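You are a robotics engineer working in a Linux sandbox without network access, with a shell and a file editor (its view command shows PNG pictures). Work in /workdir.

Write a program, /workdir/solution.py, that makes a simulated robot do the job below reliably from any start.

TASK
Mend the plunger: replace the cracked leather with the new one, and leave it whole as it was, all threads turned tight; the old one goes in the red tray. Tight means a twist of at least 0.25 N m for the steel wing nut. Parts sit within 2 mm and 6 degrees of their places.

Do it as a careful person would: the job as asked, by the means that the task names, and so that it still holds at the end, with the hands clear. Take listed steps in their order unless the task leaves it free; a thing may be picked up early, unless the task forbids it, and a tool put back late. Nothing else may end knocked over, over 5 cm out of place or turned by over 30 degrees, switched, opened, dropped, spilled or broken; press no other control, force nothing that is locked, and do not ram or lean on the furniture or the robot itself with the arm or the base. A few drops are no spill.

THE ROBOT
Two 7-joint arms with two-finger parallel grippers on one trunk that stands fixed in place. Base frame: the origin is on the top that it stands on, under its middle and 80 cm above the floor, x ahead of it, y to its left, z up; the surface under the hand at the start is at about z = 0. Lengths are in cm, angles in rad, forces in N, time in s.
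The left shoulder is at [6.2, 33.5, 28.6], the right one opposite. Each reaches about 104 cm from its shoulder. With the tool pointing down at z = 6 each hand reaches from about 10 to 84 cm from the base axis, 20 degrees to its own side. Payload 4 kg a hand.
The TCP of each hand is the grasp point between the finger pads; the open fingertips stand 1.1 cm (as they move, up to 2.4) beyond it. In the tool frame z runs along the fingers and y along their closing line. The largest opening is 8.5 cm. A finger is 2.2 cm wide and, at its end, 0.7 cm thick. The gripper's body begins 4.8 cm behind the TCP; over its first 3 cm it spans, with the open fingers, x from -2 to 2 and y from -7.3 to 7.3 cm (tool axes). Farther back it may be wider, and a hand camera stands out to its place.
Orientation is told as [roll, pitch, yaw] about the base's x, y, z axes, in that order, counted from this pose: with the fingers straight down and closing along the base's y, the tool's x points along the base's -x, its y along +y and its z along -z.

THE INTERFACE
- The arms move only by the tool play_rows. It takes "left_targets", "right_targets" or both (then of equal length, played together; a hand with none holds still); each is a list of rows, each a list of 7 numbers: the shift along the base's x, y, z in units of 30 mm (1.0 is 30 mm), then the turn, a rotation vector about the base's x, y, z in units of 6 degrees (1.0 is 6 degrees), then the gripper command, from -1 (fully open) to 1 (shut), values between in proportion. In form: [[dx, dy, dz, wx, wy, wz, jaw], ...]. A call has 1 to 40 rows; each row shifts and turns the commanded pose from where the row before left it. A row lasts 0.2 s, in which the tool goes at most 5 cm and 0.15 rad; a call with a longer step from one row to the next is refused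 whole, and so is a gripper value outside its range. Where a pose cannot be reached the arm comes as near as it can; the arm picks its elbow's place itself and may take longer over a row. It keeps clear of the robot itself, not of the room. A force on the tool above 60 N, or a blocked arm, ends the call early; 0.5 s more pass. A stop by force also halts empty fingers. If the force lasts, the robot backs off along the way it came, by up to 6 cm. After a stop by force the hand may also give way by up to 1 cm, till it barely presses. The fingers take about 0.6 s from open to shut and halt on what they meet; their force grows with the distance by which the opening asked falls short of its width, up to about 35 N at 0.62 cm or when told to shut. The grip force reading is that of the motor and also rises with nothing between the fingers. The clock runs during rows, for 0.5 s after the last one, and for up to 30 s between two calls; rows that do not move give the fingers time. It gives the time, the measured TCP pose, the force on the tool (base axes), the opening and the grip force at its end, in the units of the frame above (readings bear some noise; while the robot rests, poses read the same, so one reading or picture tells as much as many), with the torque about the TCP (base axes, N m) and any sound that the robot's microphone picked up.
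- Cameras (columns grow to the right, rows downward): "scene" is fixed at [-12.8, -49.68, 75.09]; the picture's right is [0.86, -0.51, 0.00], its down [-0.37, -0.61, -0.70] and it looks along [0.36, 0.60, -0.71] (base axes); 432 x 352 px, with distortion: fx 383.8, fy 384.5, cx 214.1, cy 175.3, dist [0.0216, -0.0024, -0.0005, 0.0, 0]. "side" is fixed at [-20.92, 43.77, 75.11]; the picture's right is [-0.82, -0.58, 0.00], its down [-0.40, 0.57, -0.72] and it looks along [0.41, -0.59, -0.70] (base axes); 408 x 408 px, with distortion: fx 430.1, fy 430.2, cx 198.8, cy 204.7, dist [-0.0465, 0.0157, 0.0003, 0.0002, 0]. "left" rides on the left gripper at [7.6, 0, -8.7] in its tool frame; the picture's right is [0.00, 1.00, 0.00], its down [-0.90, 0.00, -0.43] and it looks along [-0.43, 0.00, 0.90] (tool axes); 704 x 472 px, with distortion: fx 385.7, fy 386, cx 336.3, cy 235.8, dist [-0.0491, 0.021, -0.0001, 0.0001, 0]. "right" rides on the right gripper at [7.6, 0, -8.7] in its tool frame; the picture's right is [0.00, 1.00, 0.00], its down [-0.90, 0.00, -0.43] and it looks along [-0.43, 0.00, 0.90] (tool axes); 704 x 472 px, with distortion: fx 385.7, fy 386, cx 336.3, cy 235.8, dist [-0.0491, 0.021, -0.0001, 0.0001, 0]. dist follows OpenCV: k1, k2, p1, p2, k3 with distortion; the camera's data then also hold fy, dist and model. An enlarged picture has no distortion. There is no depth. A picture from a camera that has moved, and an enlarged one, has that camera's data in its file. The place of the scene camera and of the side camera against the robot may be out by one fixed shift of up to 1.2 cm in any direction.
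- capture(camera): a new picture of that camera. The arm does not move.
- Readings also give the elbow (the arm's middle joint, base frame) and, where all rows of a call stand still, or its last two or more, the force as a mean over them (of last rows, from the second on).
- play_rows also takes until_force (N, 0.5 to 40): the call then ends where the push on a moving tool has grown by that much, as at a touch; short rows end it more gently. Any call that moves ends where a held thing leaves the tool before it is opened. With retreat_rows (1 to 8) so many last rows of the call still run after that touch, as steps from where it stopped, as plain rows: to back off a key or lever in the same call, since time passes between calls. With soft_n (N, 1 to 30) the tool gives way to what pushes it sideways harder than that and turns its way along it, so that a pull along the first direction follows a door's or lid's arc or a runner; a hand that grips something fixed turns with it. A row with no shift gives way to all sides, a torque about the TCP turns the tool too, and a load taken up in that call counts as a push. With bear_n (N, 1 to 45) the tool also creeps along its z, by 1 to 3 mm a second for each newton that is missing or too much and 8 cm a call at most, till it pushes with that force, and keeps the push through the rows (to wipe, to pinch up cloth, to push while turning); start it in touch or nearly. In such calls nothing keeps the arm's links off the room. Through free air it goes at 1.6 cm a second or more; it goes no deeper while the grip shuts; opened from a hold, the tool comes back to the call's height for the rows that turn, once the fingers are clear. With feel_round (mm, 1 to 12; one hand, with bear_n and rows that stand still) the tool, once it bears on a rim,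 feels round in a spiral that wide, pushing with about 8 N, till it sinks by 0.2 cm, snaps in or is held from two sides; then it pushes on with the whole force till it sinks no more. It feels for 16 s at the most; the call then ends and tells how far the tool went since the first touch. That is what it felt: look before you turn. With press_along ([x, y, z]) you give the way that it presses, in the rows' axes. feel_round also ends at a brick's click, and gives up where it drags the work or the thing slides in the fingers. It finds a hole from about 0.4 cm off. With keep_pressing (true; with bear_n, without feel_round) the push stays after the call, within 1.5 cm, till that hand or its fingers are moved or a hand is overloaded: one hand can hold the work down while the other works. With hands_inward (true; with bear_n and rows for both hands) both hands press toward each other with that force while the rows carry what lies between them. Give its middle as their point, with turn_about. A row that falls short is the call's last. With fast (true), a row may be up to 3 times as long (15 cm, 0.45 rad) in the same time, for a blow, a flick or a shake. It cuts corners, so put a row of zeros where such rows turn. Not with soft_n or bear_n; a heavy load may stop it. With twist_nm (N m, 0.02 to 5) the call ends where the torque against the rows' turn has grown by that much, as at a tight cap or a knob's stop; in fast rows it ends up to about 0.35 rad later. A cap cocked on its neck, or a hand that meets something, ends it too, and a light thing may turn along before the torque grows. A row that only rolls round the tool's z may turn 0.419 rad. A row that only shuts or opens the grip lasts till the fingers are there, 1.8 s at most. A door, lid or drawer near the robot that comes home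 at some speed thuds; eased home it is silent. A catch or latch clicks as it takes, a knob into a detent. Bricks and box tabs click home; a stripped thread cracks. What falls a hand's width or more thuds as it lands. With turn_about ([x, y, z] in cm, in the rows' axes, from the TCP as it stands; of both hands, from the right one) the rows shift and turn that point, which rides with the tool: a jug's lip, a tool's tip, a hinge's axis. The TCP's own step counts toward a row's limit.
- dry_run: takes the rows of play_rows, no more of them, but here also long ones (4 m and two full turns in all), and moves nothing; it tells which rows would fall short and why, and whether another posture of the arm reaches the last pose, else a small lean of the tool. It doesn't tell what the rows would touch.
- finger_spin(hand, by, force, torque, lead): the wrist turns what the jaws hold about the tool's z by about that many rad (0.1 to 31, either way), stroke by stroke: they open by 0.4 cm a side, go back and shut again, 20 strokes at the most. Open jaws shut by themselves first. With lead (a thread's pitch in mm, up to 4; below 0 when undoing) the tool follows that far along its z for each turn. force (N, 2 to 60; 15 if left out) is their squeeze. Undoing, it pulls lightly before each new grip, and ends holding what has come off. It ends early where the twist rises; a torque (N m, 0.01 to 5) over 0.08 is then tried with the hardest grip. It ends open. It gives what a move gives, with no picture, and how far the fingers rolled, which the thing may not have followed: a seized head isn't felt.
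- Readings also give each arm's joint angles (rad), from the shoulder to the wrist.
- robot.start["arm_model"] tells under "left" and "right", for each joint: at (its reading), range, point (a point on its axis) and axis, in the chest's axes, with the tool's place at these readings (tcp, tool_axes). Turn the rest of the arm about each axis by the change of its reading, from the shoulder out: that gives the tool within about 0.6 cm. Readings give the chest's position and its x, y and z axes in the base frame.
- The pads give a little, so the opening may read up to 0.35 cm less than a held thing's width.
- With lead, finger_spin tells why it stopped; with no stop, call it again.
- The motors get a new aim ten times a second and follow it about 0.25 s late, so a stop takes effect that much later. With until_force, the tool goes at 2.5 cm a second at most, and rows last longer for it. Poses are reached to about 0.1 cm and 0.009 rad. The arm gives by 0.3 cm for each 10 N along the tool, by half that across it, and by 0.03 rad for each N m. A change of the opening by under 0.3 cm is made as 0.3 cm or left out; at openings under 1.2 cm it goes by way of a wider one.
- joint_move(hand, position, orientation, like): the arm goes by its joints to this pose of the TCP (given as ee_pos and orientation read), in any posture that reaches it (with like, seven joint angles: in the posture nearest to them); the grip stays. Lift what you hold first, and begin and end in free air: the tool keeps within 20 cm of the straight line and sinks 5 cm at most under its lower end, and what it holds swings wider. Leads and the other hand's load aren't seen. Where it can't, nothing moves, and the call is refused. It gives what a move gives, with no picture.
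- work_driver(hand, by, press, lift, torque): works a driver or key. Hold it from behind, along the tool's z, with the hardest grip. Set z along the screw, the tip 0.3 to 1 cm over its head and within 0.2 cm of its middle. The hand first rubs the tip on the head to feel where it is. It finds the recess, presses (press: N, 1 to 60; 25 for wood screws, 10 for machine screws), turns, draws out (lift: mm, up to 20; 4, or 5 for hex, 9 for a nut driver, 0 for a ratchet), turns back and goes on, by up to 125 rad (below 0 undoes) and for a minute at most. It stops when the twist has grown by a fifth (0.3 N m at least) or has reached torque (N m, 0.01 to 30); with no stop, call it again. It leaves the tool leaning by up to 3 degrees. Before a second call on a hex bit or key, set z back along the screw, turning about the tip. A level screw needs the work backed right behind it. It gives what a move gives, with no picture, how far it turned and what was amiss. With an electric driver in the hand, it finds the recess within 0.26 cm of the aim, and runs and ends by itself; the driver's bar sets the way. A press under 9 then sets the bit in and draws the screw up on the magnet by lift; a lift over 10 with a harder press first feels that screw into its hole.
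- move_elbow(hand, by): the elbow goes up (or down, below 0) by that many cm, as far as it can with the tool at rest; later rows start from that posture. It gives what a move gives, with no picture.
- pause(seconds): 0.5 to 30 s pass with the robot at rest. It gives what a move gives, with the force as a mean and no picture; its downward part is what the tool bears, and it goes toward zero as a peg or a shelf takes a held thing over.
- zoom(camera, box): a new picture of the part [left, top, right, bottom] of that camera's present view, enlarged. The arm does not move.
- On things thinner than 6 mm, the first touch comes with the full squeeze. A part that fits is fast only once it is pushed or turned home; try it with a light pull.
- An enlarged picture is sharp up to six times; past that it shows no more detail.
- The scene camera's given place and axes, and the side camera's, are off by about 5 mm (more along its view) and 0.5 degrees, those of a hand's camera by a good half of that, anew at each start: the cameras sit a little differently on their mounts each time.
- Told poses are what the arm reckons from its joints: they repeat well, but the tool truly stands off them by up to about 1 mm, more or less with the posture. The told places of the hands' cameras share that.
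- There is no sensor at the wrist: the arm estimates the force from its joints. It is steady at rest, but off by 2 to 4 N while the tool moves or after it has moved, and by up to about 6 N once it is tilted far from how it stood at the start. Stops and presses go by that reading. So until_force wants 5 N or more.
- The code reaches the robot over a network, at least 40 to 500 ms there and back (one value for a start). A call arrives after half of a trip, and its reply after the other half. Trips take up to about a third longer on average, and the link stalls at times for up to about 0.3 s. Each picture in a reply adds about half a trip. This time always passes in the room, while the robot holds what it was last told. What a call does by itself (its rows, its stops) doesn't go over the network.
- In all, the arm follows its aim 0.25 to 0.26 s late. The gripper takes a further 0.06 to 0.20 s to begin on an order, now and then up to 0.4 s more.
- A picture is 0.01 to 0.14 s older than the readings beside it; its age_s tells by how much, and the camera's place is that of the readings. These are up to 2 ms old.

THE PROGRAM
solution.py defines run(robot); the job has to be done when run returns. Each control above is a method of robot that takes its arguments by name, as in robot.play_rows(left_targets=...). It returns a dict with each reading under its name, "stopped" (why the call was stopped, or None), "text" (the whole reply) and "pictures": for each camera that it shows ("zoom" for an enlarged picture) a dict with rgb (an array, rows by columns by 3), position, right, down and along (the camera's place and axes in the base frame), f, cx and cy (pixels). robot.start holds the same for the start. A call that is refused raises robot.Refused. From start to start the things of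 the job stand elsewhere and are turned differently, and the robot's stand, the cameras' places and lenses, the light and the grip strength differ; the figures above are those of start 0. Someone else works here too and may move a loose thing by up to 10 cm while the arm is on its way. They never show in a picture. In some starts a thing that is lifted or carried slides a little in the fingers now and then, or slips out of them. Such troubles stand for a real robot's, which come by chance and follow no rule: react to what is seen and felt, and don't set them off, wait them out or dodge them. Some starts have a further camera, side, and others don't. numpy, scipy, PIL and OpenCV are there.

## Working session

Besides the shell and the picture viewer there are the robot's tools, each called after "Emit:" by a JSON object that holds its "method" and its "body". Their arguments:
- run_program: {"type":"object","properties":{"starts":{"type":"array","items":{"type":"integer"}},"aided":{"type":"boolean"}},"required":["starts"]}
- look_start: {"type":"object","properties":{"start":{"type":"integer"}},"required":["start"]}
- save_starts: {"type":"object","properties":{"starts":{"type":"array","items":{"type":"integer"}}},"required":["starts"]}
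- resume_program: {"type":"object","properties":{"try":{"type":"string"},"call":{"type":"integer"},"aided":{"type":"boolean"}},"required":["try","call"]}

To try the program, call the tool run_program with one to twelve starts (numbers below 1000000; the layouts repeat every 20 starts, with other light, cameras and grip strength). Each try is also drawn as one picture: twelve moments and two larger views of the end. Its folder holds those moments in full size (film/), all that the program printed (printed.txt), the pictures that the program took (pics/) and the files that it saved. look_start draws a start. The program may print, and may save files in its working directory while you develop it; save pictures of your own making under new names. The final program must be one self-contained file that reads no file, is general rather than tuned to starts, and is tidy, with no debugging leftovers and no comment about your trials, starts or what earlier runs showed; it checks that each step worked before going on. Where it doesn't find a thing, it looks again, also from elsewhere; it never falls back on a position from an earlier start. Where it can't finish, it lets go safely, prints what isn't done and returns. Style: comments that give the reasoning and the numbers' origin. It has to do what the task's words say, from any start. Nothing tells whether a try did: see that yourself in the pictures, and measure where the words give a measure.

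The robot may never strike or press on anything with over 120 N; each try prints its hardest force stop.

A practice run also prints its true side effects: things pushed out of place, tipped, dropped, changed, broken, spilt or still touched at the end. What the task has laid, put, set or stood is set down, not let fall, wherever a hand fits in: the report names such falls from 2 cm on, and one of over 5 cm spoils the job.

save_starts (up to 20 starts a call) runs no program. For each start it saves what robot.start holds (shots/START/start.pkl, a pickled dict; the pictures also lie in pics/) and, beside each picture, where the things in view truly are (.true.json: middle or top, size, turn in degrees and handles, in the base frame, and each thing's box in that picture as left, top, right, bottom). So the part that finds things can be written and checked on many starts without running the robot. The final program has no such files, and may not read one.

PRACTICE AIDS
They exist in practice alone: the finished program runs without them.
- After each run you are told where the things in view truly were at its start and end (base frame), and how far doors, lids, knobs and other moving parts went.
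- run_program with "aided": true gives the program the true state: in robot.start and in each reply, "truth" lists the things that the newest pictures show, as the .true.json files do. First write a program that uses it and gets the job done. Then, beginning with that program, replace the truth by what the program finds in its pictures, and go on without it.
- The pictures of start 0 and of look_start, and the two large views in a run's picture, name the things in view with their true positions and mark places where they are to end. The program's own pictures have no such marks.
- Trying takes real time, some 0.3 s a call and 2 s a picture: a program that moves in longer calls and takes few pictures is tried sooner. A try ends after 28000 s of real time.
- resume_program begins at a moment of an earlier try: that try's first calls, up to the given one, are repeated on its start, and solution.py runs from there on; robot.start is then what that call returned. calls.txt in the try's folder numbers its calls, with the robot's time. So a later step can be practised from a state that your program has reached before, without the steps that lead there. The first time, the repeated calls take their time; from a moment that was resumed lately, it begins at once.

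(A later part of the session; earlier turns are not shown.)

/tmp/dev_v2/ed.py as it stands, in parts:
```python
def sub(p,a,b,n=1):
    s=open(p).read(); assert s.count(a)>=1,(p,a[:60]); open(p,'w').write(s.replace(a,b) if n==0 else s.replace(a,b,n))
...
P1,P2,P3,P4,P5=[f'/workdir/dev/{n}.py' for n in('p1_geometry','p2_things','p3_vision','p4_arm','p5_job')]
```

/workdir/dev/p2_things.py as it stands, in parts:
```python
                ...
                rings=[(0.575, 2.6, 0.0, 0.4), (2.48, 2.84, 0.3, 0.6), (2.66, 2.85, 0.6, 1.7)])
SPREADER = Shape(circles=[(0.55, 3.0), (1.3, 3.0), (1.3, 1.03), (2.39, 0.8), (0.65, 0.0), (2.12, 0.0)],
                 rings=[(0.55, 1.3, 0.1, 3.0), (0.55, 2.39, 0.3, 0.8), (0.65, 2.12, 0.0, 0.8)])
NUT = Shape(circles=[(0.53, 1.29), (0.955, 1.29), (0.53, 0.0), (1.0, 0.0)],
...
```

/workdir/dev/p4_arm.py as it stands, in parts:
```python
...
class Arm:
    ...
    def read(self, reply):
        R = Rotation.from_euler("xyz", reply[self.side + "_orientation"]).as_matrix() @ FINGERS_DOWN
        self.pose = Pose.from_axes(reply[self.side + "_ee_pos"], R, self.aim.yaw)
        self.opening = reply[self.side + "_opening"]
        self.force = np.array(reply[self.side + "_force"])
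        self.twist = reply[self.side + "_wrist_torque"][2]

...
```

```bash
cd /workdir; sed -n 430,835p dev/p5_job.py
```

```text
        shift[2] = part.place.bottom - planned.bottom
        hover, grasp, planned = hover.at(hover.p + shift), grasp.at(grasp.p + shift), part.place
        self.move(grasp.toward(hover, 4.5 / np.linalg.norm(hover.p - grasp.p)))
        if self.move(grasp, step=0.5, until_force=8) and self.arm.pose.p[2] > grasp.p[2] + 0.25:
            part.place = None
            self.barred.append(hover)
            raise Trouble(f"a finger met something on its way down to the {part.name}")
        part.place = self.inspect(part, planned)
        if part.place is None or apart(part.place.middle, planned.middle) > 0.5:
            raise Trouble(f"the {part.name} was moved while the hand came down")
        self.centre(grasp.p + part.place.middle - planned.middle, within=0.15)
        if grip is NUT_WING_TIPS and bite < 0.45:
            # A wing that lies on the bench shows only 3 mm of its tip: the fingertips have to sweep the bench.
            # The squeeze then either holds the nut or rolls it over that wing, onto its foot.
            self.move(grip.width + 0.7, self.arm.aim.up(-0.5), step=0.1, until_force=6)
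        self.move(grip.squeeze)
        on_rod, place = self.on_rod(part), part.place
        self.hold(part, grip)
        overhang = 3.4 - apart(place.points, self.axis).min()
        if place.middle[2] < 5 and overhang > 0:        # it has to come out from under the leather's seat
            self.move(self.arm.aim.at(self.arm.aim.p + spin(bearing(place.middle - self.axis)) @ [overhang, 0, 0.8]))
        self.lift(ROD_TOP + 1.2 if on_rod else place.bottom + 4)

    def drag(self, part):
        """Where the fingers cannot get round a part, their shut tips draw it 3 cm toward open bench,
        or toward the middle of the tray: from behind it where there is room, else bearing lightly on it."""
        place, obstacles, options = part.place, self.obstacles(but=part), []
        goal = self.tray.p if self.is_in_tray(part) else self.bare_spots(place.middle)[0]
        dice = np.random.default_rng(part.misses)
        for veer, yaw, pitch in grid(around(90, 30), YAWS[::2], around(40, 20)):
            way = spin(bearing(goal - place.middle) + veer)[:, 0]
            for behind in (((place.middle - place.points) @ way).max() + 1.5, 0):
                pose = Pose.leaning(place.middle - behind * way, yaw, 0, pitch)
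                low = place.bottom + 0.3 if behind else place.middle[2]
                pose = pose.up(low - pose.tips(0.0)[:, 2].min())
                pull = way * (behind + 3 - place.shape.size * bool(behind))
                room, to_clutter = np.min([self.clearance(pose.at(pose.p + share * pull), 0.0, obstacles)
                                           for share in (0, 0.25, 0.5, 0.75, 1)], axis=0)
                if comfortable(pose) and room > 0.1:
                    cost = abs(veer) / 45 + abs(pitch) / 20 + strain(pose) - min(room, 1.5) + 3 * (not behind) \
                        - 3 * min(to_clutter, 1.0) + part.misses * dice.random()
                    options.append((cost, [pose.up(8), pose, pose.at(pose.p + pull)], pull, behind))
        way, (hover, pose, _), pull, behind = self.choose(options, 0.0)
        self.follow(way, 0.0)
        part.place, part.fell, part.misses = None, True, part.misses + 1
        self.move(pose.up(4.5))
        touched = self.move(pose.up(0 if behind else -1), step=0.4, until_force=6)
        if touched and self.arm.pose.p[2] - pose.p[2] > (0.3 if behind else np.ptp(place.points[:, 2]) / 2 + 0.3):
            self.barred.append(hover)
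            raise Trouble(f"the fingers came down on something beside the {part.name}")
        self.move(self.arm.aim.at(self.arm.aim.p + pull), step=0.4, **{"until_force": 12} if behind else {"bear_n": 6})
        self.arm.aim = self.arm.pose
        self.move(self.arm.aim.at(self.arm.aim.p - 0.2 * pull + UP * 0.5), self.arm.aim.level(17))

    def hold(self, part, grip):
        """Checks by the opening that the jaws have the part: the pads give by up to 0.35 cm, a
        leather by 0.3 cm more, and empty jaws go to what was asked."""
        pose, place, part.place = self.arm.pose, part.place, None
        if not max(grip.width - 0.75, grip.squeeze + 0.2) < self.arm.opening < grip.width + 0.4:
            part.fell = True
            self.move(grip.opening)
            raise Trouble(f"the jaws did not close on the {part.name} as they should")
        self.held, self.grip, self.held_at, part.misses = part, grip, self.arm.opening, 0
        self.in_hand = Placed(part.shape, (place.p - pose.p) @ pose.R, pose.R.T @ place.R)

    def lift(self, bottom):
        self.move(self.arm.aim.up(bottom - self.carried().bottom), step=1.0)
        self.inspect_hand()

    def release(self, opening):
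        """Opens, draws back and rises clear of the part, and returns where it should now be."""
        part, expected = self.held, self.carried()
        self.held, part.fell = None, False
        back = self.arm.aim.at(self.arm.aim.p - 3 * self.arm.aim.R[:, 2] * (expected.bottom < 3))
        self.move(opening, back, back.level(max(self.arm.aim.p[2] + 7.5, 11)), step=1.5)
        return expected

    def placing(self, point, yaw, tilt=0):
        """The tool's pose that has the held part over the point with its lowest edge at that
        height: upright, or with so much of its tilt left."""
        top = Pose([0, 0, 0], yaw).R @ self.upward(self.held, self.grip, self.in_hand.R)
        lean = swing(top, UP)
        pose = Pose([0, 0, 0], yaw, lean * max(0, 1 - np.radians(tilt) / (np.linalg.norm(lean) + 1e-9)))
        part = self.carried(pose)
        return pose.at(point - [*part.middle[:2], part.bottom])

    def setting(self, point, yaw, tilt):
        """The same for a point on the bench, which a leaning hand's fingertips may meet first."""
        pose = self.placing(point, yaw, tilt)
        return pose.up(max(0, point[2] + 0.05 - pose.tips(self.held_at)[:, 2].min()))

    def hover_over(self, points, opening):
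        """Carries the held part over one of the points, high enough for the camera to see past it.
        A part that was taken lying is stood up, or so nearly that it tips onto its foot; where
        the arm cannot lean that far, it is left nearer to standing for the next time."""
        obstacles, options = self.obstacles(), []
        skew = angle_between(self.upward(self.held, self.grip, self.in_hand.R), -UP)
        tilts = [0, *np.arange(max(skew - 75, 5), skew + 5, 5)]
        for index, yaw, tilt in grid(range(len(points)), YAWS, tilts):
            point = points[int(index)]
            pose = self.setting(point, yaw, tilt)
            room, to_clutter = self.clearance(pose, opening, obstacles) if comfortable(pose) else (0, 0)
            if room > 0.1:
                cost = tilt / 5 + 8 * (tilt > self.held.steady) + index / 3 + abs(yaw - self.arm.aim.yaw) / 150 \
                    + strain(pose) - min(room, 1.5) - 2 * min(to_clutter, 1.0)
                options.append((cost, [pose.up(11), pose], point, yaw, tilt))
        way, _, *chosen = self.choose(options, self.arm.asked)
        self.follow(way)
        return chosen

    def set_down(self, point, yaw, tilt, opening):
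        """Lowers the held part till it touches, and looks where it stands."""
        part = self.held
        self.move(self.setting(point, yaw, tilt).up(4.5))
        self.inspect_hand()
        pose = self.setting(point, yaw, tilt)
        self.move(pose.up(4.5))
        if self.move(pose.up(-0.3), step=0.4, until_force=6) and self.arm.pose.p[2] > pose.p[2] + 0.9:
            raise Trouble(f"something is in the way of the {part.name}")
        expected = self.release(opening)
        part.place = self.inspect(part, expected) if tilt < 15 else None
        if part.place is None:
            part.place, part.fell = self.inspect_fallen(part, expected.middle, 1.6), True

    def free_room(self):
        """For each cell, how far round it the bench is known to be bare."""
        taken = ~self.bench.bare
        for part in self.parts:
            if part.place is not None:
                taken |= apart(self.bench.cells, part.place.middle) < part.shape.size
        return self.bench.distance_to(taken)

    def bare_spots(self, near):
        """Roomy places 6 cm apart where the hand can come straight down, the best one near that point first."""
        cells, room, spots = self.bench.cells, self.free_room(), []
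        handy = (apart(cells, SHOULDER) > 27) & (apart(cells, [0, 0, 0]) > 12) \
            & (apart(cells, self.axis) > 8) & (cells[..., 0] > 5) & (cells[..., 0] < FAR_SIDE - 8)
        while len(spots) < 10 and (handy.any() or not spots):
            worth = np.where(handy, np.minimum(room, 5) - 0.1 * apart(cells, near), -np.inf)
            spots.append(cells[np.unravel_index(worth.argmax(), worth.shape)])
            handy &= (apart(cells, spots[-1]) > 6) & (room > 3.5)
        return spots

    def park(self):
        """Sets the held part on bare bench near the plunger, looking at that place again on arrival."""
        for _ in range(3):
            spot, yaw, tilt = self.hover_over(self.bare_spots(self.axis), self.grip.opening)
            self.survey()
            if self.bench.look_up(self.free_room(), spot) > 2.8:        # wider than any of the parts' feet
                return self.set_down(spot, yaw, tilt, self.grip.opening)
        raise Trouble(f"there is no bare place for the {self.held.name}")

    def discard(self):
        """Sets the cracked leather in the middle of the tray, looking for the tray again on arrival."""
        for _ in range(3):
            point, yaw, tilt = self.hover_over([self.tray.p + UP * TRAY_FLOOR], 6.6)
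            self.find_tray()
            if apart(self.tray.p, point) < 0.5 and apart(self.carried().middle, point) < 1:
                return self.set_down(self.tray.p + UP * TRAY_FLOOR, yaw, tilt, 6.6)
        raise Trouble("the tray does not stay in one place")

    # ------------------------------------------------------------ onto the rod

    def mountings(self):
        """Ways to hold the part upright beside the rod's end and on its seat, with their costs."""
        obstacles = self.obstacles(but=self.held)
        for yaw in YAWS if angle_between(self.in_hand.axis, -UP) < STEEPEST else []:
            seated = self.placing(self.axis + UP * (NUT_START if self.held is self.nut else self.held.seat), yaw)
            beside = self.placing(self.axis + UP * (ROD_TOP + 2) + spin(yaw) @ [4.5, 0, 0], yaw)
            room = min(self.clearance(pose, self.grip.opening, obstacles)[0] for pose in (seated, beside))
            if room > 0.1 and comfortable(seated) and comfortable(beside):
                post = self.clearance(seated, self.grip.opening, (np.array(ROBOT), *obstacles[1:]))[0]
                yield abs(yaw - self.arm.aim.yaw) / 150 + strain(seated) - min(post, 2.5), [beside, seated], yaw

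    def aim_at_rod(self, options):
        """Brings the held part to 4.5 cm beside the rod's end, where the camera sees both, and
        measures that end.  The errors of arm and camera are then the same for part and rod."""
        way, _, yaw = self.choose(options, self.arm.asked)
        self.follow(way)
        expected = self.axis + UP * ROD_TOP
        view = self.arm.look(expected, 2.5)
        middles = expected + ROD_END.middle + grid(around(0.3, 0.03), around(0.3, 0.03), [0])
        found = fit(view, next(search(view, ROD_END, middles, [np.eye(3)], 0.03)), (0.05, 0.05, 0), 0)
        # Glare may drown the brass end; the axis as measured at the outset is good to about 1 mm.
        return (found.p if found.score > 0.35 else expected), yaw

    def thread_on(self, end, yaw):
        """Gets the held part's hole over the rod's end.  Play and chamfer forgive about 1.3 mm;
        after a miss it is measured again and tried a little to one side after another."""
        for offset in [(0, 0, 0)] * 2 + [spin(a) @ [0.13, 0, 0] for a in (0, 180, 90, 270)]:
            self.inspect_hand()
            self.move(self.placing(end + UP * 0.5, yaw), step=1.5)
            self.inspect_hand()
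            self.move(self.placing(end + offset + UP * 0.25, yaw))
            self.centre(end + offset, self.in_hand.p)
            self.move(self.arm.aim.up(-0.8), step=0.2, until_force=6)
            if self.inspect_hand().p[2] < ROD_TOP - 0.3:
                return
            self.move(self.arm.aim.up(1.0))
        raise Trouble(f"the {self.held.name} does not go over the rod")

    def mount(self):
        """Puts the held part on the rod and lowers it till it rests."""
        part, options = self.held, list(self.mountings())
        if not options:
            return self.park()              # to stand it up and take it anew
        self.thread_on(*self.aim_at_rod(options))
        rests = (NUT_START if part is self.nut else part.seat) + 0.25
        for force in (6, 10, 14):
            self.move(self.arm.aim.up(part.seat - 0.4 - self.carried().p[2]), step=0.3, until_force=force)
            if self.inspect_hand().p[2] < rests:
                break
            # It binds: give way to the side force, at the arm's 0.15 cm for 10 N.
            self.move(self.arm.aim.at(self.arm.aim.p + 0.015 * self.arm.force * [1, 1, 0] + UP * 0.2))
        else:
            self.lift(ROD_TOP + 1.2)
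            raise Trouble(f"the {part.name} binds on the rod")
        self.release(self.grip.opening)
        part.place = self.inspect_rod(part)

    # ------------------------------------------------------------ the thread

    def reach_for_nut(self):
        """Brings the open fingers round the nut on the rod, square to its wings and 3 mm above its underside."""
        low, _ = self.stroke
        for _ in range(3):
            wings = bearing(self.nut.place.R[:, 0])
            self.go(Pose(self.axis + UP * (ROD_TOP + 5), low + (wings - low) % 180), NUT_HUB.opening)
            self.nut.place = self.inspect_rod(self.nut)
            if self.nut.place is None:
                raise Trouble("the wing nut is not on the rod")
            if abs(self.nut.place.R[:, 0] @ self.arm.pose.R[:, 1]) < 0.25:
                break
        grasp = self.arm.aim.level(self.nut.place.p[2] + 0.3 + fingertip(NUT_HUB.width))
        if self.move(grasp, step=0.5, until_force=8):
            raise Trouble("a finger met something on its way down to the wing nut")
        self.centre(self.axis)

    def unscrew(self):
        """Half a turn at a time; after each, a pull of 3.5 mm (about 10 N) tells whether it is free."""
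        self.reach_for_nut()
        (low, high), pose, back = self.stroke, self.arm.aim, []
        start = self.nut.place
        for _ in range(24):                 # twice what the 9 mm of thread need
            top = Pose(pose.p + UP * PITCH * (high - pose.yaw) / 360, high)
            self.move(*back, NUT_HUB.squeeze, top, top.up(0.35), step=0.2, rest=2)
            if self.arm.pose.p[2] - top.p[2] > 0.22 and self.arm.force[2] > -7:
                self.nut.place = Placed(NUT, [*start.p[:2], self.arm.pose.p[2] - 0.3 - fingertip(NUT_HUB.width)],
                                        spin(high))
                self.hold(self.nut, NUT_HUB)
                return self.lift(ROD_TOP + 1.2)
            pose = Pose(top.p, low)
            back = [top, NUT_HUB.opening, pose]
        self.nut.place = None
        self.move(NUT_HUB.opening)
        raise Trouble("the wing nut does not come off")

    def screw_down(self):
        """Turns the nut home.  At 45 degrees a second, the stop at the first rise of the twist comes
        soon enough; from there it goes in steps of 3 degrees (up to 0.3 N m), reading the twist at rest."""
        self.reach_for_nut()
        (low, high), pose, idle = self.stroke, self.arm.aim, [self.arm.twist]
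        centre, lowest = pose.p, NUT_SEAT + 0.3 + fingertip(NUT_HUB.width)
        turned = careful = twist = 0
        while twist < TIGHT:
            if turned > 24 * 180:
                raise Trouble("the wing nut does not draw tight")
            if turned == 0 or self.arm.aim.yaw < low + 2:
                self.move(NUT_HUB.opening, Pose(centre, high if turned else pose.yaw), NUT_HUB.squeeze)
                idle.append(self.arm.twist)         # with no load yet: the reading's zero
            yaw = max(low, self.arm.aim.yaw - (3 if careful else 180))
            turned += max(1, self.arm.aim.yaw - yaw)
            centre = np.r_[centre[:2], max(lowest, pose.p[2] - PITCH * turned / 360)]
            stopped = self.move(Pose(centre, yaw), roll=9, **({"rest": 1} if careful else {"twist_nm": 0.3}))
            twist = self.arm.twist - np.median(idle)
            # The wings have up to 70 degrees of play between the fingers.
            careful = 24 if stopped or twist > 0.3 else max(0, careful - 1)
        self.move(NUT_HUB.opening, self.arm.aim.level(ROD_TOP + 5), step=1.5)
        self.nut.place = self.inspect_rod(self.nut)
        return twist

    # ------------------------------------------------------------ the steps

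    def is_parked(self, part):
        return apart(part.place.middle, self.axis) > 6 and not self.is_in_tray(part)

    def is_in_tray(self, part):
        inside = np.abs((part.place.points - self.tray.p) @ self.tray.R)
        return (inside.max(0) < [5.5, 5.0, 7.0]).all()

    def is_discarded(self, part):
        return self.is_in_tray(part) and not part.fell

    def is_mounted(self, part):
        rests = ROD_TOP - 0.4 if part is self.nut else part.seat + 0.2
        return self.on_rod(part) and part.place.p[2] < rests and part.place.tilt < 6 and not part.fell

    def recover(self):
        """Gets the hand up into free air after a trouble, so that it can look and start again."""
        for _ in range(2):
            try:
                return self.move(self.arm.aim.level(max(self.arm.aim.p[2], 17)), step=1.5)
            except Trouble as why:
                print(f"Trouble: {why}")

    def persist(self, attempt, tries):
        """Makes the attempt until it goes through, getting clear after each trouble."""
        for _ in range(tries):
            try:
                return attempt()
            except Trouble as why:
                print(f"Trouble: {why}")
                self.recover()
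        raise GiveUp("the troubles don't end")

    def bring(self, part, put, done):
        """Finds, takes and puts the part, until a look shows that it is where it belongs."""
        for _ in range(16):
            try:
                if self.held is None:
                    if part.place is None:
                        self.find(part)
                    if done(part):
                        return
                    self.unscrew() if part is self.nut and self.on_rod(part) else self.take(part)
                if self.held:
                    put()
            except Trouble as why:
                print(f"Trouble: {why}")
                part.misses += self.held is None
                self.recover()
        raise GiveUp(f"the {part.name} could not be brought to its place")

    def fasten(self):
        for _ in range(4):
            self.bring(self.nut, self.mount, self.is_mounted)
            try:
                twist = self.screw_down()
                if self.nut.place and self.nut.place.p[2] < NUT_SEAT + 0.15:
                    return print(f"The wing nut is seated and was turned with {twist:.2f} N m.")
                self.nut.fell = self.nut.place is not None      # tight too soon: take it off and start it anew
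            except Trouble as why:
                print(f"Trouble: {why}")
                self.nut.place = None
                self.arm.move(NUT_HUB.opening)
                self.recover()
        raise GiveUp("the wing nut could not be tightened")

    def make_room(self):
        """The left hand goes aside, and the right one to its first overlook."""
        left, aside, shoulder = Arm(self.robot, "left"), np.array([36, 42, HIGH]), SHOULDER * [1, -1, 1]
        # It turns with its arm, so that its last joint stays as it is.
        yaw = left.aim.yaw + bearing(aside - shoulder) - bearing(left.aim.p - shoulder)
        left.move(left.aim.level(max(left.aim.p[2], HIGH)), Pose(aside, yaw))
        if left.pose.p[1] < 30:
            raise GiveUp("the left hand cannot make room")
        if self.arm.move(0.0, self.arm.aim.level(max(self.arm.aim.p[2], HIGH)), Pose([24, -10, HIGH], -180), OVERLOOKS[0]):
            raise GiveUp("the right hand cannot get over the bench")

    def find_things(self):
        """Everything is found before anything is taken apart."""
        self.find_plunger()
        self.go(OVERLOOKS[0], 0.0)
        self.find_tray()
        self.find(self.new)

    def check_tray(self):
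        """Withdraws to an overlook and makes sure that the cracked leather still lies in the tray."""
        self.go(OVERLOOKS[0], 0.0)
        self.find_tray()
        self.old.place = self.inspect(self.old, self.old.place)
        self.bring(self.old, self.discard, self.is_discarded)
        self.go(OVERLOOKS[0], 0.0)

    def let_go(self):
        """Leaves things safe: what is held is set down, and the hand rises."""
        try:
            if self.held:
                self.park()
        except (Trouble, GiveUp):
            if self.held:
                self.arm.move(self.arm.aim.up(-self.carried().bottom), step=0.4, until_force=6)
                self.arm.move(self.grip.opening)
        self.held = None
        self.recover()


def run(robot):
    job = Job(robot)
    steps = [("make room", job.make_room),
             ("find the things", job.find_things),
             ("take off the wing nut", lambda: job.bring(job.nut, job.park, job.is_parked)),
             ("take off the spreader", lambda: job.bring(job.spreader, job.park, job.is_parked)),
             ("put the cracked leather in the tray", lambda: job.bring(job.old, job.discard, job.is_discarded)),
             ("put on the new leather", lambda: job.bring(job.new, job.mount, job.is_mounted)),
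             ("put on the spreader", lambda: job.bring(job.spreader, job.mount, job.is_mounted)),
             ("put on the wing nut and tighten it", job.fasten),
             ("check the tray and withdraw", job.check_tray)]
    for index, (_, step) in enumerate(steps):
        try:
            job.persist(step, 3)
        except GiveUp as why:
            job.let_go()
            print(f"Stopped: {why}. Not done: " + "; ".join(name for name, _ in steps[index:]) + ".")
            return
    print("The plunger is mended and the cracked leather lies in the red tray.")
```

```bash
cd /workdir; cat dev/ed.py dev/build.py dev/brief.sh dev/x_resume.py dev/x_inject.py; ls runs | tail -15
```

```text
def sub(p,a,b,n=1):
    s=open(p).read(); assert s.count(a)>=1,(p,a[:60]); open(p,'w').write(s.replace(a,b) if n==0 else s.replace(a,b,n))
def between(p,a,b,new):
    s=open(p).read(); i=s.index(a); j=s.index(b,i) if b else len(s); open(p,'w').write(s[:i]+new+s[j:])
P1,P2,P3,P4,P5=[f'/workdir/dev/{n}.py' for n in('p1_geometry','p2_things','p3_vision','p4_arm','p5_job')]
"""python dev/build.py [final | dev [extra.py] [run N]]"""
import sys
s=''.join(open(f'/workdir/dev/{n}.py').read() for n in('p1_geometry','p2_things','p3_vision','p4_arm','p5_job'))
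a=sys.argv[1:]
if a[0]=='dev':
    t=open('/workdir/dev/tail.py').read(); a=a[1:]
    if a and a[0].endswith('.py'): t+=open(a.pop(0)).read()
    if a: t=t.replace('#REPLAY',f"replay=_pk.load(open('/workdir/runs/{a[0]}/calls.pkl','rb'))[:{int(a[1])+1}]\n    for _,_,r in replay:\n        for pic in (r.get('pictures') or {{}}).values(): pic['rgb']=cv2.imdecode(pic['rgb'],1)")
    s+=t
open('/workdir/solution.py','w').write(s)
grep -vE "^ *[0-9]+ t[0-9]" runs/$1/steps.txt | grep -vE "None best 0.[0-3]|inspect_rod.*None" | sed -E 's/np.float64//g; s/([0-9]\.[0-9]{2})[0-9]+/\1/g; s/ +/ /g; s/array//; s/best [0-9.]+ TRUE/T/' | cut -c1-150

def _resume(robot,run,yaw):
    import re
    first=_pk.load(open(f'/workdir/runs/{run}/calls.pkl','rb'))[0][2]
    for pic in first['pictures'].values(): pic['rgb']=cv2.imdecode(pic['rgb'],1)
    now=robot.start; robot.start=first; job=Job(robot); robot.start=now
    job.arm.aim=Pose([0,0,0],yaw); job.arm.read(now); job.arm.aim=job.arm.pose; job.arm.asked=job.arm.opening
    for l in open(f'/workdir/runs/{run}/steps.txt'):
        if l.startswith('   plunger'):
            a=[np.array(x.split(),float) for x in re.findall(r'\[([^\]]*)\]',l)]
            job.axis,job.arm.mount=a[0],np.r_[a[1],np.radians(a[2])]; job.stroke=eval(l[l.rindex('('):]); _log(l.rstrip())
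    # the bench as first seen
    c=_pk.load(open(f'/workdir/runs/{run}/calls.pkl','rb'))
    for i,(n,k,r) in enumerate(c[:30]):
        if 'right_ee_pos' in r: last=r
        if n=='zoom' and k['box'][2]-k['box'][0]>690:
            pic=r['pictures']['zoom']; pic['rgb']=cv2.imdecode(pic['rgb'],1)
            job.bench.update(View(pic,Pose.from_axes(last['right_ee_pos'],Rotation.from_euler('xyz',last['right_orientation']).as_matrix()@FINGERS_DOWN,-180),last['right_opening'],job.arm.mount),[Placed(PLUNGER_BULK,job.axis)])
    for part in (job.old,job.spreader): part.place=Placed(part.shape,job.axis+UP*part.seat)
    job.recover(); job.go(OVERLOOKS[0],0.0); job.find_tray(); job.find(job.new)
    return job
def _drop(job,part,where,yaw=None,tilt=0):
    job.go(job.placing(np.array(where,float),job.arm.aim.yaw if yaw is None else yaw,tilt),job.arm.asked)
    job.arm.move(job.grip.opening+.5); job.arm.move(job.arm.aim,rest=6)
    job.held=None; part.fell=True; _log('=== dropped',part.name,'at',where); job.recover()
def _until_held(job,part,tries=10):
    for _ in range(tries):
        try:
            if job.held:
                if angle_between(job.in_hand.axis,-UP)<STEEPEST or part is job.old: return
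                job.park()
            if part.place is None: job.find(part)
            job.unscrew() if part is job.nut and job.on_rod(part) else job.take(part)
        except Trouble as why:
            print('Trouble:',why); part.misses+=job.held is None; job.recover()
    raise GiveUp('test')
def _drops(job,order,seed,lo,hi):
    rng=np.random.default_rng(seed)
    for name in order:
        part=getattr(job,name)
        if name=='old' and job.on_rod(job.spreader): job.bring(job.spreader,job.park,job.is_parked)
        _until_held(job,part)
        _drop(job,part,job.axis+spin(rng.uniform(-70,100))@[rng.uniform(lo,hi),0,12.4])
        t0=len(_CALLS); _until_held(job,part); print('=== recovered',name,'in',len(_CALLS)-t0,'calls')
        if order.count(name)!=len(order): job.bring(part,job.park,job.is_parked)
def _flip_drop(job,part,z,xy=(22,-6)):
    up=job.upward; job.upward=lambda *a:-up(*a)
    if job.held: job.upward=up; job.park(); job.upward=lambda *a:-up(*a)
    if part.place is None: job.find(part)
    job.take(part); ob=job.obstacles(); o=[]
    for yaw in YAWS:
        for t in range(10,120,10):
            p=job.placing(np.array([*xy,z]),yaw,t)
            if comfortable(p) and min(job.clearance(p,7,ob))>.3: o.append((t/5+strain(p),[p.up(3),p],t))
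    way,(_,p),t=job.choose(o,job.arm.asked); job.follow(way+[p]); job.upward=up
    job.arm.move(job.grip.opening+.8); job.arm.move(job.arm.aim,rest=6)
    job.held=None; part.fell=True; _log('=== dropped',part.name,180-t); job.recover()
    t0=len(_CALLS); _until_held(job,part); print('=== recovered',part.name,'in',len(_CALLS)-t0,'calls')
_follow=Job.follow; _RNG=[None]; _LEFT={}
def _inject(self,way,opening=None):
    if way and self.held and _LEFT.get(self.held.name,0)>0:
        _LEFT[self.held.name]-=1
        path=[p for a,b in zip([self.arm.aim]+way,way) for p in a.steps_to(b)]
        k=int(_RNG[0].integers(1,len(path)+1)); self.bound_for=way[-1]
        self.move(*path[:k]); _log('=== drop',self.held.name,self.carried().middle)
        self.arm.move(self.grip.opening+.6,*path[k:k+3],self.grip.squeeze); self.move(*path[k+3:],rest=1)
    return _follow(self,way,opening)
Job.follow=_inject
def _stress(robot,plan):
    _RNG[0]=np.random.default_rng(int(abs(robot.start['right_ee_pos'][0])*100))
    job=Job(robot); job.make_room(); job.find_things()
    for (part,put,done),n in zip([(job.nut,job.park,job.is_parked),(job.spreader,job.park,job.is_parked),(job.old,job.discard,job.is_discarded),
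          (job.new,job.mount,job.is_mounted),(job.spreader,job.mount,job.is_mounted),(job.nut,job.mount,job.is_mounted)],plan):
        _LEFT.clear(); _LEFT[part.name]=n; t=len(_CALLS); job.bring(part,put,done); print('=== done',part.name,len(_CALLS)-t)
    job.check_tray()
018_start17
019_start1
020_start1
021_start1
022_start1
023_start1
024_start1
025_start28
025_start33
025_start44
026_start41
026_start42
027_start1
028_start1
029_start1
```

```bash
cd /workdir; python - <<'E'
exec(open('dev/ed.py').read())
sub(P2,'(0.65, 0.0), (2.12, 0.0)]','(0.65, 0.0), (2.15, 0.0)]')
sub(P2,'(0.65, 2.12, 0.0, 0.8)','(0.65, 2.15, 0.0, 0.8)')
E
python dev/build.py dev; cat dev/tail.py
```

```text
# ======== development harness (not part of the final program)
import pickle as _pk, io as _io, builtins as _bi, traceback as _tb, time as _tm, sys as _sys
_OUT=_io.StringIO(); _VIEWS=[]; _CALLS=[]
np.set_printoptions(precision=2,suppress=True,linewidth=200)
def _log(*a): _bi.print(*a,file=_OUT)
def print(*a): _log('##',*a); _bi.print(*a)
class _Proxy:
    def __init__(s,robot,replay=None):
        s.r=robot; s.Refused=robot.Refused; s.replay=list(replay or []); s.start=s.replay.pop(0)[2] if replay else robot.start; s.truth=None; _CALLS.append(('start',{},s.start))
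    def __getattr__(s,name):
        def call(**k):
            if s.replay:
                n,k0,r=s.replay.pop(0)
                if n!=name or repr(k0)!=repr(k): _log('REPLAY DIFFERS',len(_CALLS),n,name)
            else: r=getattr(s.r,name)(**k)
            _CALLS.append((name,k,r)); c=len(_CALLS)-1
            if name=='play_rows' and 'right_targets' in k:
                o={a:b for a,b in k.items() if 'targets' not in a}
                _log(f"{c:3d} t{r['t']} {_who()} n{len(k['right_targets'])} p{r['right_ee_pos']} o{np.degrees(r['right_orientation']).round(0)} F{r['right_force']} Tz{r['right_wrist_torque'][2]} w{r['right_opening']} g{r['right_gripper_force']}",o or '',(r['stopped'] or '')[:70],[l for l in r['text'].split('\n') if l.startswith('heard')] or '')
            if name=='dry_run' and 'every row' not in r['text']: _log(c,'dry',r['text'][:200].replace('\n',' | '))
            if name=='zoom': s.truth=r.get('truth')
            return r
        return call
def _who():
    f=_sys._getframe(2); names=[]
    while f:
        if f.f_code.co_name in vars(Job) and f.f_code.co_name not in('move','bring','follow'): names.append(f.f_code.co_name)
        f=f.f_back
    return '<'.join(names[:2])
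def _true(job,part):
    for t in job.robot.truth or []:
        if part.name.split()[0] in t['name'] and part.name.split()[-1] in t['name']: return f"TRUE {t['centre']} yaw {t['yaw']} tilt {t['tilt']}"
    return ''
def _desc(f): return 'None' if f is None else f"mid{f.middle} tilt {f.tilt:.1f} yaw {bearing(f.R[:,0]):.0f} score {f.score:.2f}"
def _wrap(name,post):
    old=getattr(Job,name)
    def new(self,*a,**k):
        r=old(self,*a,**k); post(self,r,*a); return r
    setattr(Job,name,new)
_wrap('inspect',lambda j,r,part,*a:_log(len(_CALLS)-1,'   inspect',part.name,_desc(r),'best %.2f'%max(_FITS[-3:]),_true(j,part)))
_wrap('inspect_rod',lambda j,r,part:_log(len(_CALLS)-1,'   inspect_rod',part.name,_desc(r),'best %.2f'%_FITS[-1],_true(j,part)))
_wrap('inspect_hand',lambda j,r:_log(len(_CALLS)-1,'   in hand',j.held.name,_desc(r),'tool',j.in_hand.middle,'skew %.1f'%angle_between(j.in_hand.axis,-UP),_true(j,j.held)))
_wrap('find_plunger',lambda j,r:_log('   plunger',j.axis,j.arm.mount[:3],np.degrees(j.arm.mount[3:]),j.stroke))
_wrap('find_tray',lambda j,r:_log('   tray',_desc(j.tray)))
_wrap('inspect_fallen',lambda j,r,part,mid,reach:_log(len(_CALLS)-1,'   fallen?',part.name,mid,_desc(r),'best %.2f'%max(_FITS[-150:]),_true(j,part)))
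_wrap('choose',lambda j,r,o,*a:_log('   chose of',len(o),'yaw %.0f'%r[1][1].yaw,'lean',np.degrees(r[1][1].lean[:2]).round(0),[getattr(x,'width',x) for x in r[2:]]))
_wrap('aim_at_rod',lambda j,r,*a:_log('   rod end',r[0],r[0]-j.axis,'yaw',r[1],'score %.2f'%_FITS[-1]))
_FITS=[]; _fit=fit
def fit(*a,**k):
    r=_fit(*a,**k); _FITS.append(r.score); return r
_run=run
def run(robot):
    replay=None
    #REPLAY
    p=_Proxy(robot,replay)
    try: _run(p)
    except Exception: print(_tb.format_exc())
    finally:
        open('steps.txt','w').write(_OUT.getvalue())
        for n,k,r in _CALLS:
            for pic in (r.get('pictures') or {}).values():
                if pic['rgb'].ndim==3: pic['rgb']=cv2.imencode('.png',pic['rgb'])[1].ravel()
        _pk.dump(_CALLS,open('calls.pkl','wb'))
```

Emit:
{"method": "run_program", "body": {"starts": [62,24,26,27,29]}}

```text
start 62: the program ran to its end; ended at 489 s after 218 calls; force stops 0; side effects: none; picture: runs/030_start62/film.png
truly, at the start (base frame, cm): new leather middle [10.3, -22.0, 0.9], turned -166.0 degrees; brass spreader middle [9.0, 3.0, 8.1], turned -90.0 degrees; steel wing nut middle [9.0, 3.0, 10.8], turned -90.0 degrees; cracked leather middle [9.0, 3.0, 7.1], turned -90.0 degrees; scrap tray top [7.5, 18.0, 0.4], turned -90.0 degrees; flower press crank middle [38.1, 11.0, 28.4], turned to 0.0 degrees (shut 0.0, open 1800.0); flower press platen middle [44.0, 11.0, 11.5], slid to 0.0 (shut 0.0, open 8.6); 20 gram weight middle [36.0, -18.0, 1.0], turned -90.0 degrees; nutcracker lever middle [48.9, 59.0, 20.8], turned to 0.0 degrees (shut 0.0, open 93.0); 20 gram weight middle [36.0, -23.5, 1.0], turned -90.0 degrees; walnut middle [41.0, 35.0, 1.4], turned 110.0 degrees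; walnut middle [41.0, 42.0, 1.4], turned 70.0 degrees; beeswax block middle [23.0, -13.0, 1.9], turned -80.0 degrees; 50 gram weight middle [36.0, -29.0, 1.4], turned -90.0 degrees; olive soap cake middle [23.0, -24.0, 2.0], turned -98.0 degrees; daisy head middle [22.0, 1.5, 0.7], turned 30.0 degrees
truly, at the end (base frame, cm): new leather middle [9.0, 3.1, 7.0], turned 134.0 degrees; brass spreader middle [9.0, 3.1, 8.1], turned 27.0 degrees; steel wing nut middle [9.0, 3.0, 10.8], turned -59.0 degrees; cracked leather middle [7.3, 18.1, 1.3], turned -102.0 degrees; scrap tray top [7.5, 18.0, 0.4], turned -90.0 degrees; flower press crank middle [38.1, 11.0, 28.4], turned to 0.0 degrees (shut 0.0, open 1800.0); nutcracker lever middle [48.9, 59.0, 20.8], turned to 0.0 degrees (shut 0.0, open 93.0); beeswax block middle [23.0, -13.0, 1.9], turned -80.0 degrees; daisy head middle [22.0, 1.5, 0.7], turned 30.0 degrees; flower press platen middle [44.0, 11.0, 11.5], slid to 0.0 (shut 0.0, open 8.6); daisy head middle [26.5, 9.5, 0.7], turned -10.0 degrees; olive soap cake middle [23.0, -24.0, 2.0], turned -98.0 degrees; 20 gram weight middle [36.0, -18.0, 1.0], turned -90.0 degrees; daisy head middle [20.5, 14.5, 0.7], turned -50.0 degrees; 20 gram weight middle [36.0, -23.5, 1.0], turned -90.0 degrees; daisy head middle [24.0, 21.0, 0.7], turned -90.0 degrees
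truly, parts that move: flower press crank turns from 0 (shut) to 1800 (open) degrees: 0 at the start, 0 to 0 on the way, 0 at the end; flower press platen slides from 0 (shut) to 86 (open) mm: 0 at the start, 0 to 0 on the way, 0 at the end; nutcracker lever turns from 0 (shut) to 93 (open) degrees: 0 at the start, 0 to 0 on the way, 0 at the end
Trouble: the spreader slipped out of the fingers
The wing nut is seated and was turned with 0.64 N m.
The plunger is mended and the cracked leather lies in the red tray.

start 24: the program ran to its end; ended at 493 s after 295 calls; force stops 0; side effects: none; picture: runs/030_start24/film.png
truly, at the start (base frame, cm): new leather middle [5.4, -14.0, 0.9], turned 138.0 degrees; brass spreader middle [14.0, -2.0, 8.1], turned -90.0 degrees; steel wing nut middle [14.0, -2.0, 10.8], turned -90.0 degrees; cracked leather middle [14.0, -2.0, 7.1], turned -90.0 degrees; scrap tray top [12.5, 13.0, 0.4], turned -90.0 degrees; flower press crank middle [43.0, 6.0, 28.4], turned to 0.0 degrees (shut 0.0, open 1800.0); flower press platen middle [49.0, 6.0, 11.5], slid to 0.0 (shut 0.0, open 8.6); 20 gram weight middle [41.0, -28.5, 1.0], turned -90.0 degrees; 20 gram weight middle [41.0, -23.0, 1.0], turned -90.0 degrees; olive soap cake middle [28.0, -29.0, 2.0], turned -98.0 degrees; daisy head middle [31.5, 4.5, 0.7], turned -10.0 degrees; 50 gram weight middle [41.0, -34.0, 1.4], turned -90.0 degrees; beeswax block middle [28.0, -18.0, 1.9], turned -80.0 degrees; daisy head middle [29.0, 16.0, 0.7], turned -90.0 degrees; daisy head middle [25.5, 9.5, 0.7], turned -50.0 degrees; 100 gram weight middle [41.0, -39.5, 1.8], turned -90.0 degrees
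truly, at the end (base frame, cm): new leather middle [14.0, -2.0, 7.1], turned 138.0 degrees; brass spreader middle [14.0, -2.0, 8.1], turned -105.0 degrees; steel wing nut middle [14.0, -2.0, 10.8], turned -114.0 degrees; cracked leather middle [12.5, 13.1, 1.3], turned -60.0 degrees; scrap tray top [12.5, 13.0, 0.4], turned -90.0 degrees; flower press crank middle [43.0, 6.0, 28.4], turned to 0.0 degrees (shut 0.0, open 1800.0); nutcracker lever middle [53.9, 54.0, 20.8], turned to 0.0 degrees (shut 0.0, open 93.0); daisy head middle [27.0, -3.5, 0.7], turned 30.0 degrees; beeswax block middle [28.0, -18.0, 1.9], turned -80.0 degrees; daisy head middle [31.5, 4.5, 0.7], turned -10.0 degrees; daisy head middle [25.5, 9.5, 0.7], turned -50.0 degrees; flower press platen middle [49.0, 6.0, 11.5], slid to 0.0 (shut 0.0, open 8.6); red tray middle [12.5, 13.0, 0.9], turned -90.0 degrees; daisy head middle [29.0, 16.0, 0.7], turned -90.0 degrees; olive soap cake middle [28.0, -29.0, 2.0], turned -98.0 degrees; 20 gram weight middle [41.0, -23.0, 1.0], turned -90.0 degrees
truly, parts that move: flower press crank turns from 0 (shut) to 1800 (open) degrees: 0 at the start, 0 to 0 on the way, 0 at the end; flower press platen slides from 0 (shut) to 86 (open) mm: 0 at the start, 0 to 0 on the way, 0 at the end; nutcracker lever turns from 0 (shut) to 93 (open) degrees: 0 at the start, 0 to 0 on the way, 0 at the end
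The wing nut is seated and was turned with 0.69 N m.
The plunger is mended and the cracked leather lies in the red tray.

start 26: the program ran to its end; ended at 453 s after 210 calls; force stops 0; side effects: none; picture: runs/030_start26/film.png
truly, at the start (base frame, cm): new leather middle [9.7, -12.3, 0.9], turned 21.0 degrees; brass spreader middle [14.0, -2.0, 8.1], turned -90.0 degrees; steel wing nut middle [14.0, -2.0, 10.8], turned -90.0 degrees; cracked leather middle [14.0, -2.0, 7.1], turned -90.0 degrees; scrap tray top [12.5, 13.0, 0.4], turned -90.0 degrees; flower press crank middle [43.0, 6.0, 28.4], turned to 0.0 degrees (shut 0.0, open 1800.0); flower press platen middle [49.0, 6.0, 11.5], slid to 0.0 (shut 0.0, open 8.6); walnut middle [46.0, 30.0, 1.4], turned 110.0 degrees; 20 gram weight middle [41.0, -23.0, 1.0], turned -90.0 degrees; 20 gram weight middle [41.0, -28.5, 1.0], turned -90.0 degrees; daisy head middle [29.0, 16.0, 0.7], turned -90.0 degrees; beeswax block middle [28.0, -18.0, 1.9], turned -80.0 degrees; olive soap cake middle [28.0, -29.0, 2.0], turned -98.0 degrees; 50 gram weight middle [41.0, -34.0, 1.4], turned -90.0 degrees; daisy head middle [31.5, 4.5, 0.7], turned -10.0 degrees; daisy head middle [25.5, 9.5, 0.7], turned -50.0 degrees
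truly, at the end (base frame, cm): new leather middle [13.9, -2.0, 7.1], turned 22.0 degrees; brass spreader middle [14.0, -2.0, 8.1], turned -106.0 degrees; steel wing nut middle [14.0, -2.0, 10.8], turned -91.0 degrees; cracked leather middle [12.5, 13.0, 1.3], turned -59.0 degrees; scrap tray top [12.5, 13.0, 0.4], turned -90.0 degrees; flower press crank middle [43.0, 6.0, 28.4], turned to 0.0 degrees (shut 0.0, open 1800.0); nutcracker lever middle [53.8, 54.0, 20.8], turned to 0.0 degrees (shut 0.0, open 93.0); daisy head middle [27.0, -3.5, 0.7], turned 30.0 degrees; beeswax block middle [28.0, -18.0, 1.9], turned -80.0 degrees; daisy head middle [31.5, 4.5, 0.7], turned -10.0 degrees; daisy head middle [25.5, 9.5, 0.7], turned -50.0 degrees; flower press platen middle [49.0, 6.0, 11.5], slid to 0.0 (shut 0.0, open 8.6); red tray middle [12.5, 13.0, 0.9], turned -90.0 degrees; daisy head middle [29.0, 16.0, 0.7], turned -90.0 degrees; olive soap cake middle [28.0, -29.0, 2.0], turned -98.0 degrees; 20 gram weight middle [41.0, -23.0, 1.0], turned -90.0 degrees
truly, parts that move: flower press crank turns from 0 (shut) to 1800 (open) degrees: 0 at the start, 0 to 0 on the way, 0 at the end; flower press platen slides from 0 (shut) to 86 (open) mm: 0 at the start, 0 to 0 on the way, 0 at the end; nutcracker lever turns from 0 (shut) to 93 (open) degrees: 0 at the start, 0 to 0 on the way, 0 at the end
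Trouble: the spreader was moved while the hand came down
The wing nut is seated and was turned with 0.56 N m.
The plunger is mended and the cracked leather lies in the red tray.

start 27: the program ran to its end; ended at 429 s after 215 calls; force stops 0; side effects: none; picture: runs/030_start27/film.png
truly, at the start (base frame, cm): new leather middle [17.9, -10.4, 0.9], turned -157.0 degrees; brass spreader middle [14.0, -2.0, 8.1], turned -90.0 degrees; steel wing nut middle [14.0, -2.0, 10.8], turned -90.0 degrees; cracked leather middle [14.0, -2.0, 7.1], turned -90.0 degrees; scrap tray top [12.5, 13.0, 0.4], turned -90.0 degrees; flower press crank middle [43.0, 6.0, 28.4], turned to 0.0 degrees (shut 0.0, open 1800.0); flower press platen middle [49.0, 6.0, 11.5], slid to 0.0 (shut 0.0, open 8.6); 20 gram weight middle [41.0, -23.0, 1.0], turned -90.0 degrees; walnut middle [46.0, 30.0, 1.4], turned 110.0 degrees; 20 gram weight middle [41.0, -28.5, 1.0], turned -90.0 degrees; daisy head middle [29.0, 16.0, 0.7], turned -90.0 degrees; beeswax block middle [28.0, -18.0, 1.9], turned -80.0 degrees; 50 gram weight middle [41.0, -34.0, 1.4], turned -90.0 degrees; olive soap cake middle [28.0, -29.0, 2.0], turned -98.0 degrees; walnut middle [46.0, 37.0, 1.4], turned 70.0 degrees; kernel dish middle [31.0, 35.0, 2.1], turned -90.0 degrees
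truly, at the end (base frame, cm): new leather middle [14.0, -1.9, 7.1], turned 159.0 degrees; brass spreader middle [14.0, -2.0, 8.1], turned -75.0 degrees; steel wing nut middle [14.0, -2.0, 10.8], turned -113.0 degrees; cracked leather middle [12.6, 13.1, 1.3], turned -59.0 degrees; scrap tray top [12.5, 13.0, 0.4], turned -90.0 degrees; flower press crank middle [43.0, 6.0, 28.4], turned to 0.0 degrees (shut 0.0, open 1800.0); nutcracker lever middle [53.9, 54.0, 20.8], turned to 0.0 degrees (shut 0.0, open 93.0); daisy head middle [27.0, -3.5, 0.7], turned 30.0 degrees; beeswax block middle [28.0, -18.0, 1.9], turned -80.0 degrees; daisy head middle [31.5, 4.5, 0.7], turned -10.0 degrees; daisy head middle [25.5, 9.5, 0.7], turned -50.0 degrees; flower press platen middle [49.0, 6.0, 11.5], slid to 0.0 (shut 0.0, open 8.6); red tray middle [12.5, 13.0, 0.9], turned -90.0 degrees; daisy head middle [29.0, 16.0, 0.7], turned -90.0 degrees; olive soap cake middle [28.0, -29.0, 2.0], turned -98.0 degrees; kernel dish middle [31.0, 35.0, 2.1], turned -90.0 degrees
truly, parts that move: flower press crank turns from 0 (shut) to 1800 (open) degrees: 0 at the start, 0 to 0 on the way, 0 at the end; flower press platen slides from 0 (shut) to 86 (open) mm: 0 at the start, 0 to 0 on the way, 0 at the end; nutcracker lever turns from 0 (shut) to 93 (open) degrees: 0 at the start, 0 to 0 on the way, 0 at the end
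The wing nut is seated and was turned with 0.80 N m.
The plunger is mended and the cracked leather lies in the red tray.

start 29: the program ran to its end; ended at 423 s after 215 calls; force stops 0; side effects: none; picture: runs/030_start29/film.png
truly, at the start (base frame, cm): new leather middle [15.5, -17.2, 0.9], turned -23.0 degrees; brass spreader middle [14.0, -2.0, 8.1], turned -90.0 degrees; steel wing nut middle [14.0, -2.0, 10.8], turned -90.0 degrees; cracked leather middle [14.0, -2.0, 7.1], turned -90.0 degrees; scrap tray top [12.5, 13.0, 0.4], turned -90.0 degrees; flower press crank middle [43.0, 6.0, 28.4], turned to 0.0 degrees (shut 0.0, open 1800.0); flower press platen middle [49.0, 6.0, 11.5], slid to 0.0 (shut 0.0, open 8.6); daisy head middle [31.5, 4.5, 0.7], turned -10.0 degrees; daisy head middle [29.0, 16.0, 0.7], turned -90.0 degrees; daisy head middle [25.5, 9.5, 0.7], turned -50.0 degrees; daisy head middle [27.0, -3.5, 0.7], turned 30.0 degrees; beeswax block middle [28.0, -18.0, 1.9], turned -80.0 degrees; olive soap cake middle [28.0, -29.0, 2.0], turned -98.0 degrees; walnut middle [46.0, 30.0, 1.4], turned 110.0 degrees; 20 gram weight middle [41.0, -23.0, 1.0], turned -90.0 degrees; red tray middle [12.5, 13.0, 0.9], turned -90.0 degrees
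truly, at the end (base frame, cm): new leather middle [14.0, -2.0, 7.0], turned -23.0 degrees; brass spreader middle [14.0, -2.0, 8.1], turned -105.0 degrees; steel wing nut middle [14.0, -2.0, 10.8], turned -127.0 degrees; cracked leather middle [12.4, 13.1, 1.3], turned -59.0 degrees; scrap tray top [12.5, 13.0, 0.4], turned -90.0 degrees; flower press crank middle [43.0, 6.0, 28.4], turned to 0.0 degrees (shut 0.0, open 1800.0); nutcracker lever middle [53.9, 54.0, 20.8], turned to 0.0 degrees (shut 0.0, open 93.0); daisy head middle [27.0, -3.5, 0.7], turned 30.0 degrees; beeswax block middle [28.0, -18.0, 1.9], turned -80.0 degrees; daisy head middle [31.5, 4.5, 0.7], turned -10.0 degrees; daisy head middle [25.5, 9.5, 0.7], turned -50.0 degrees; flower press platen middle [49.0, 6.0, 11.5], slid to 0.0 (shut 0.0, open 8.6); red tray middle [12.5, 13.0, 0.9], turned -90.0 degrees; daisy head middle [29.0, 16.0, 0.7], turned -90.0 degrees; olive soap cake middle [28.0, -29.0, 2.0], turned -98.0 degrees; 20 gram weight middle [41.0, -23.0, 1.0], turned -90.0 degrees
truly, parts that move: flower press crank turns from 0 (shut) to 1800 (open) degrees: 0 at the start, 0 to 0 on the way, 0 at the end; flower press platen slides from 0 (shut) to 86 (open) mm: 0 at the start, 0 to 0 on the way, 0 at the end; nutcracker lever turns from 0 (shut) to 93 (open) degrees: 0 at the start, 0 to 0 on the way, 0 at the end
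The wing nut is seated and was turned with 0.92 N m.
The plunger is mended and the cracked leather lies in the red tray.
```

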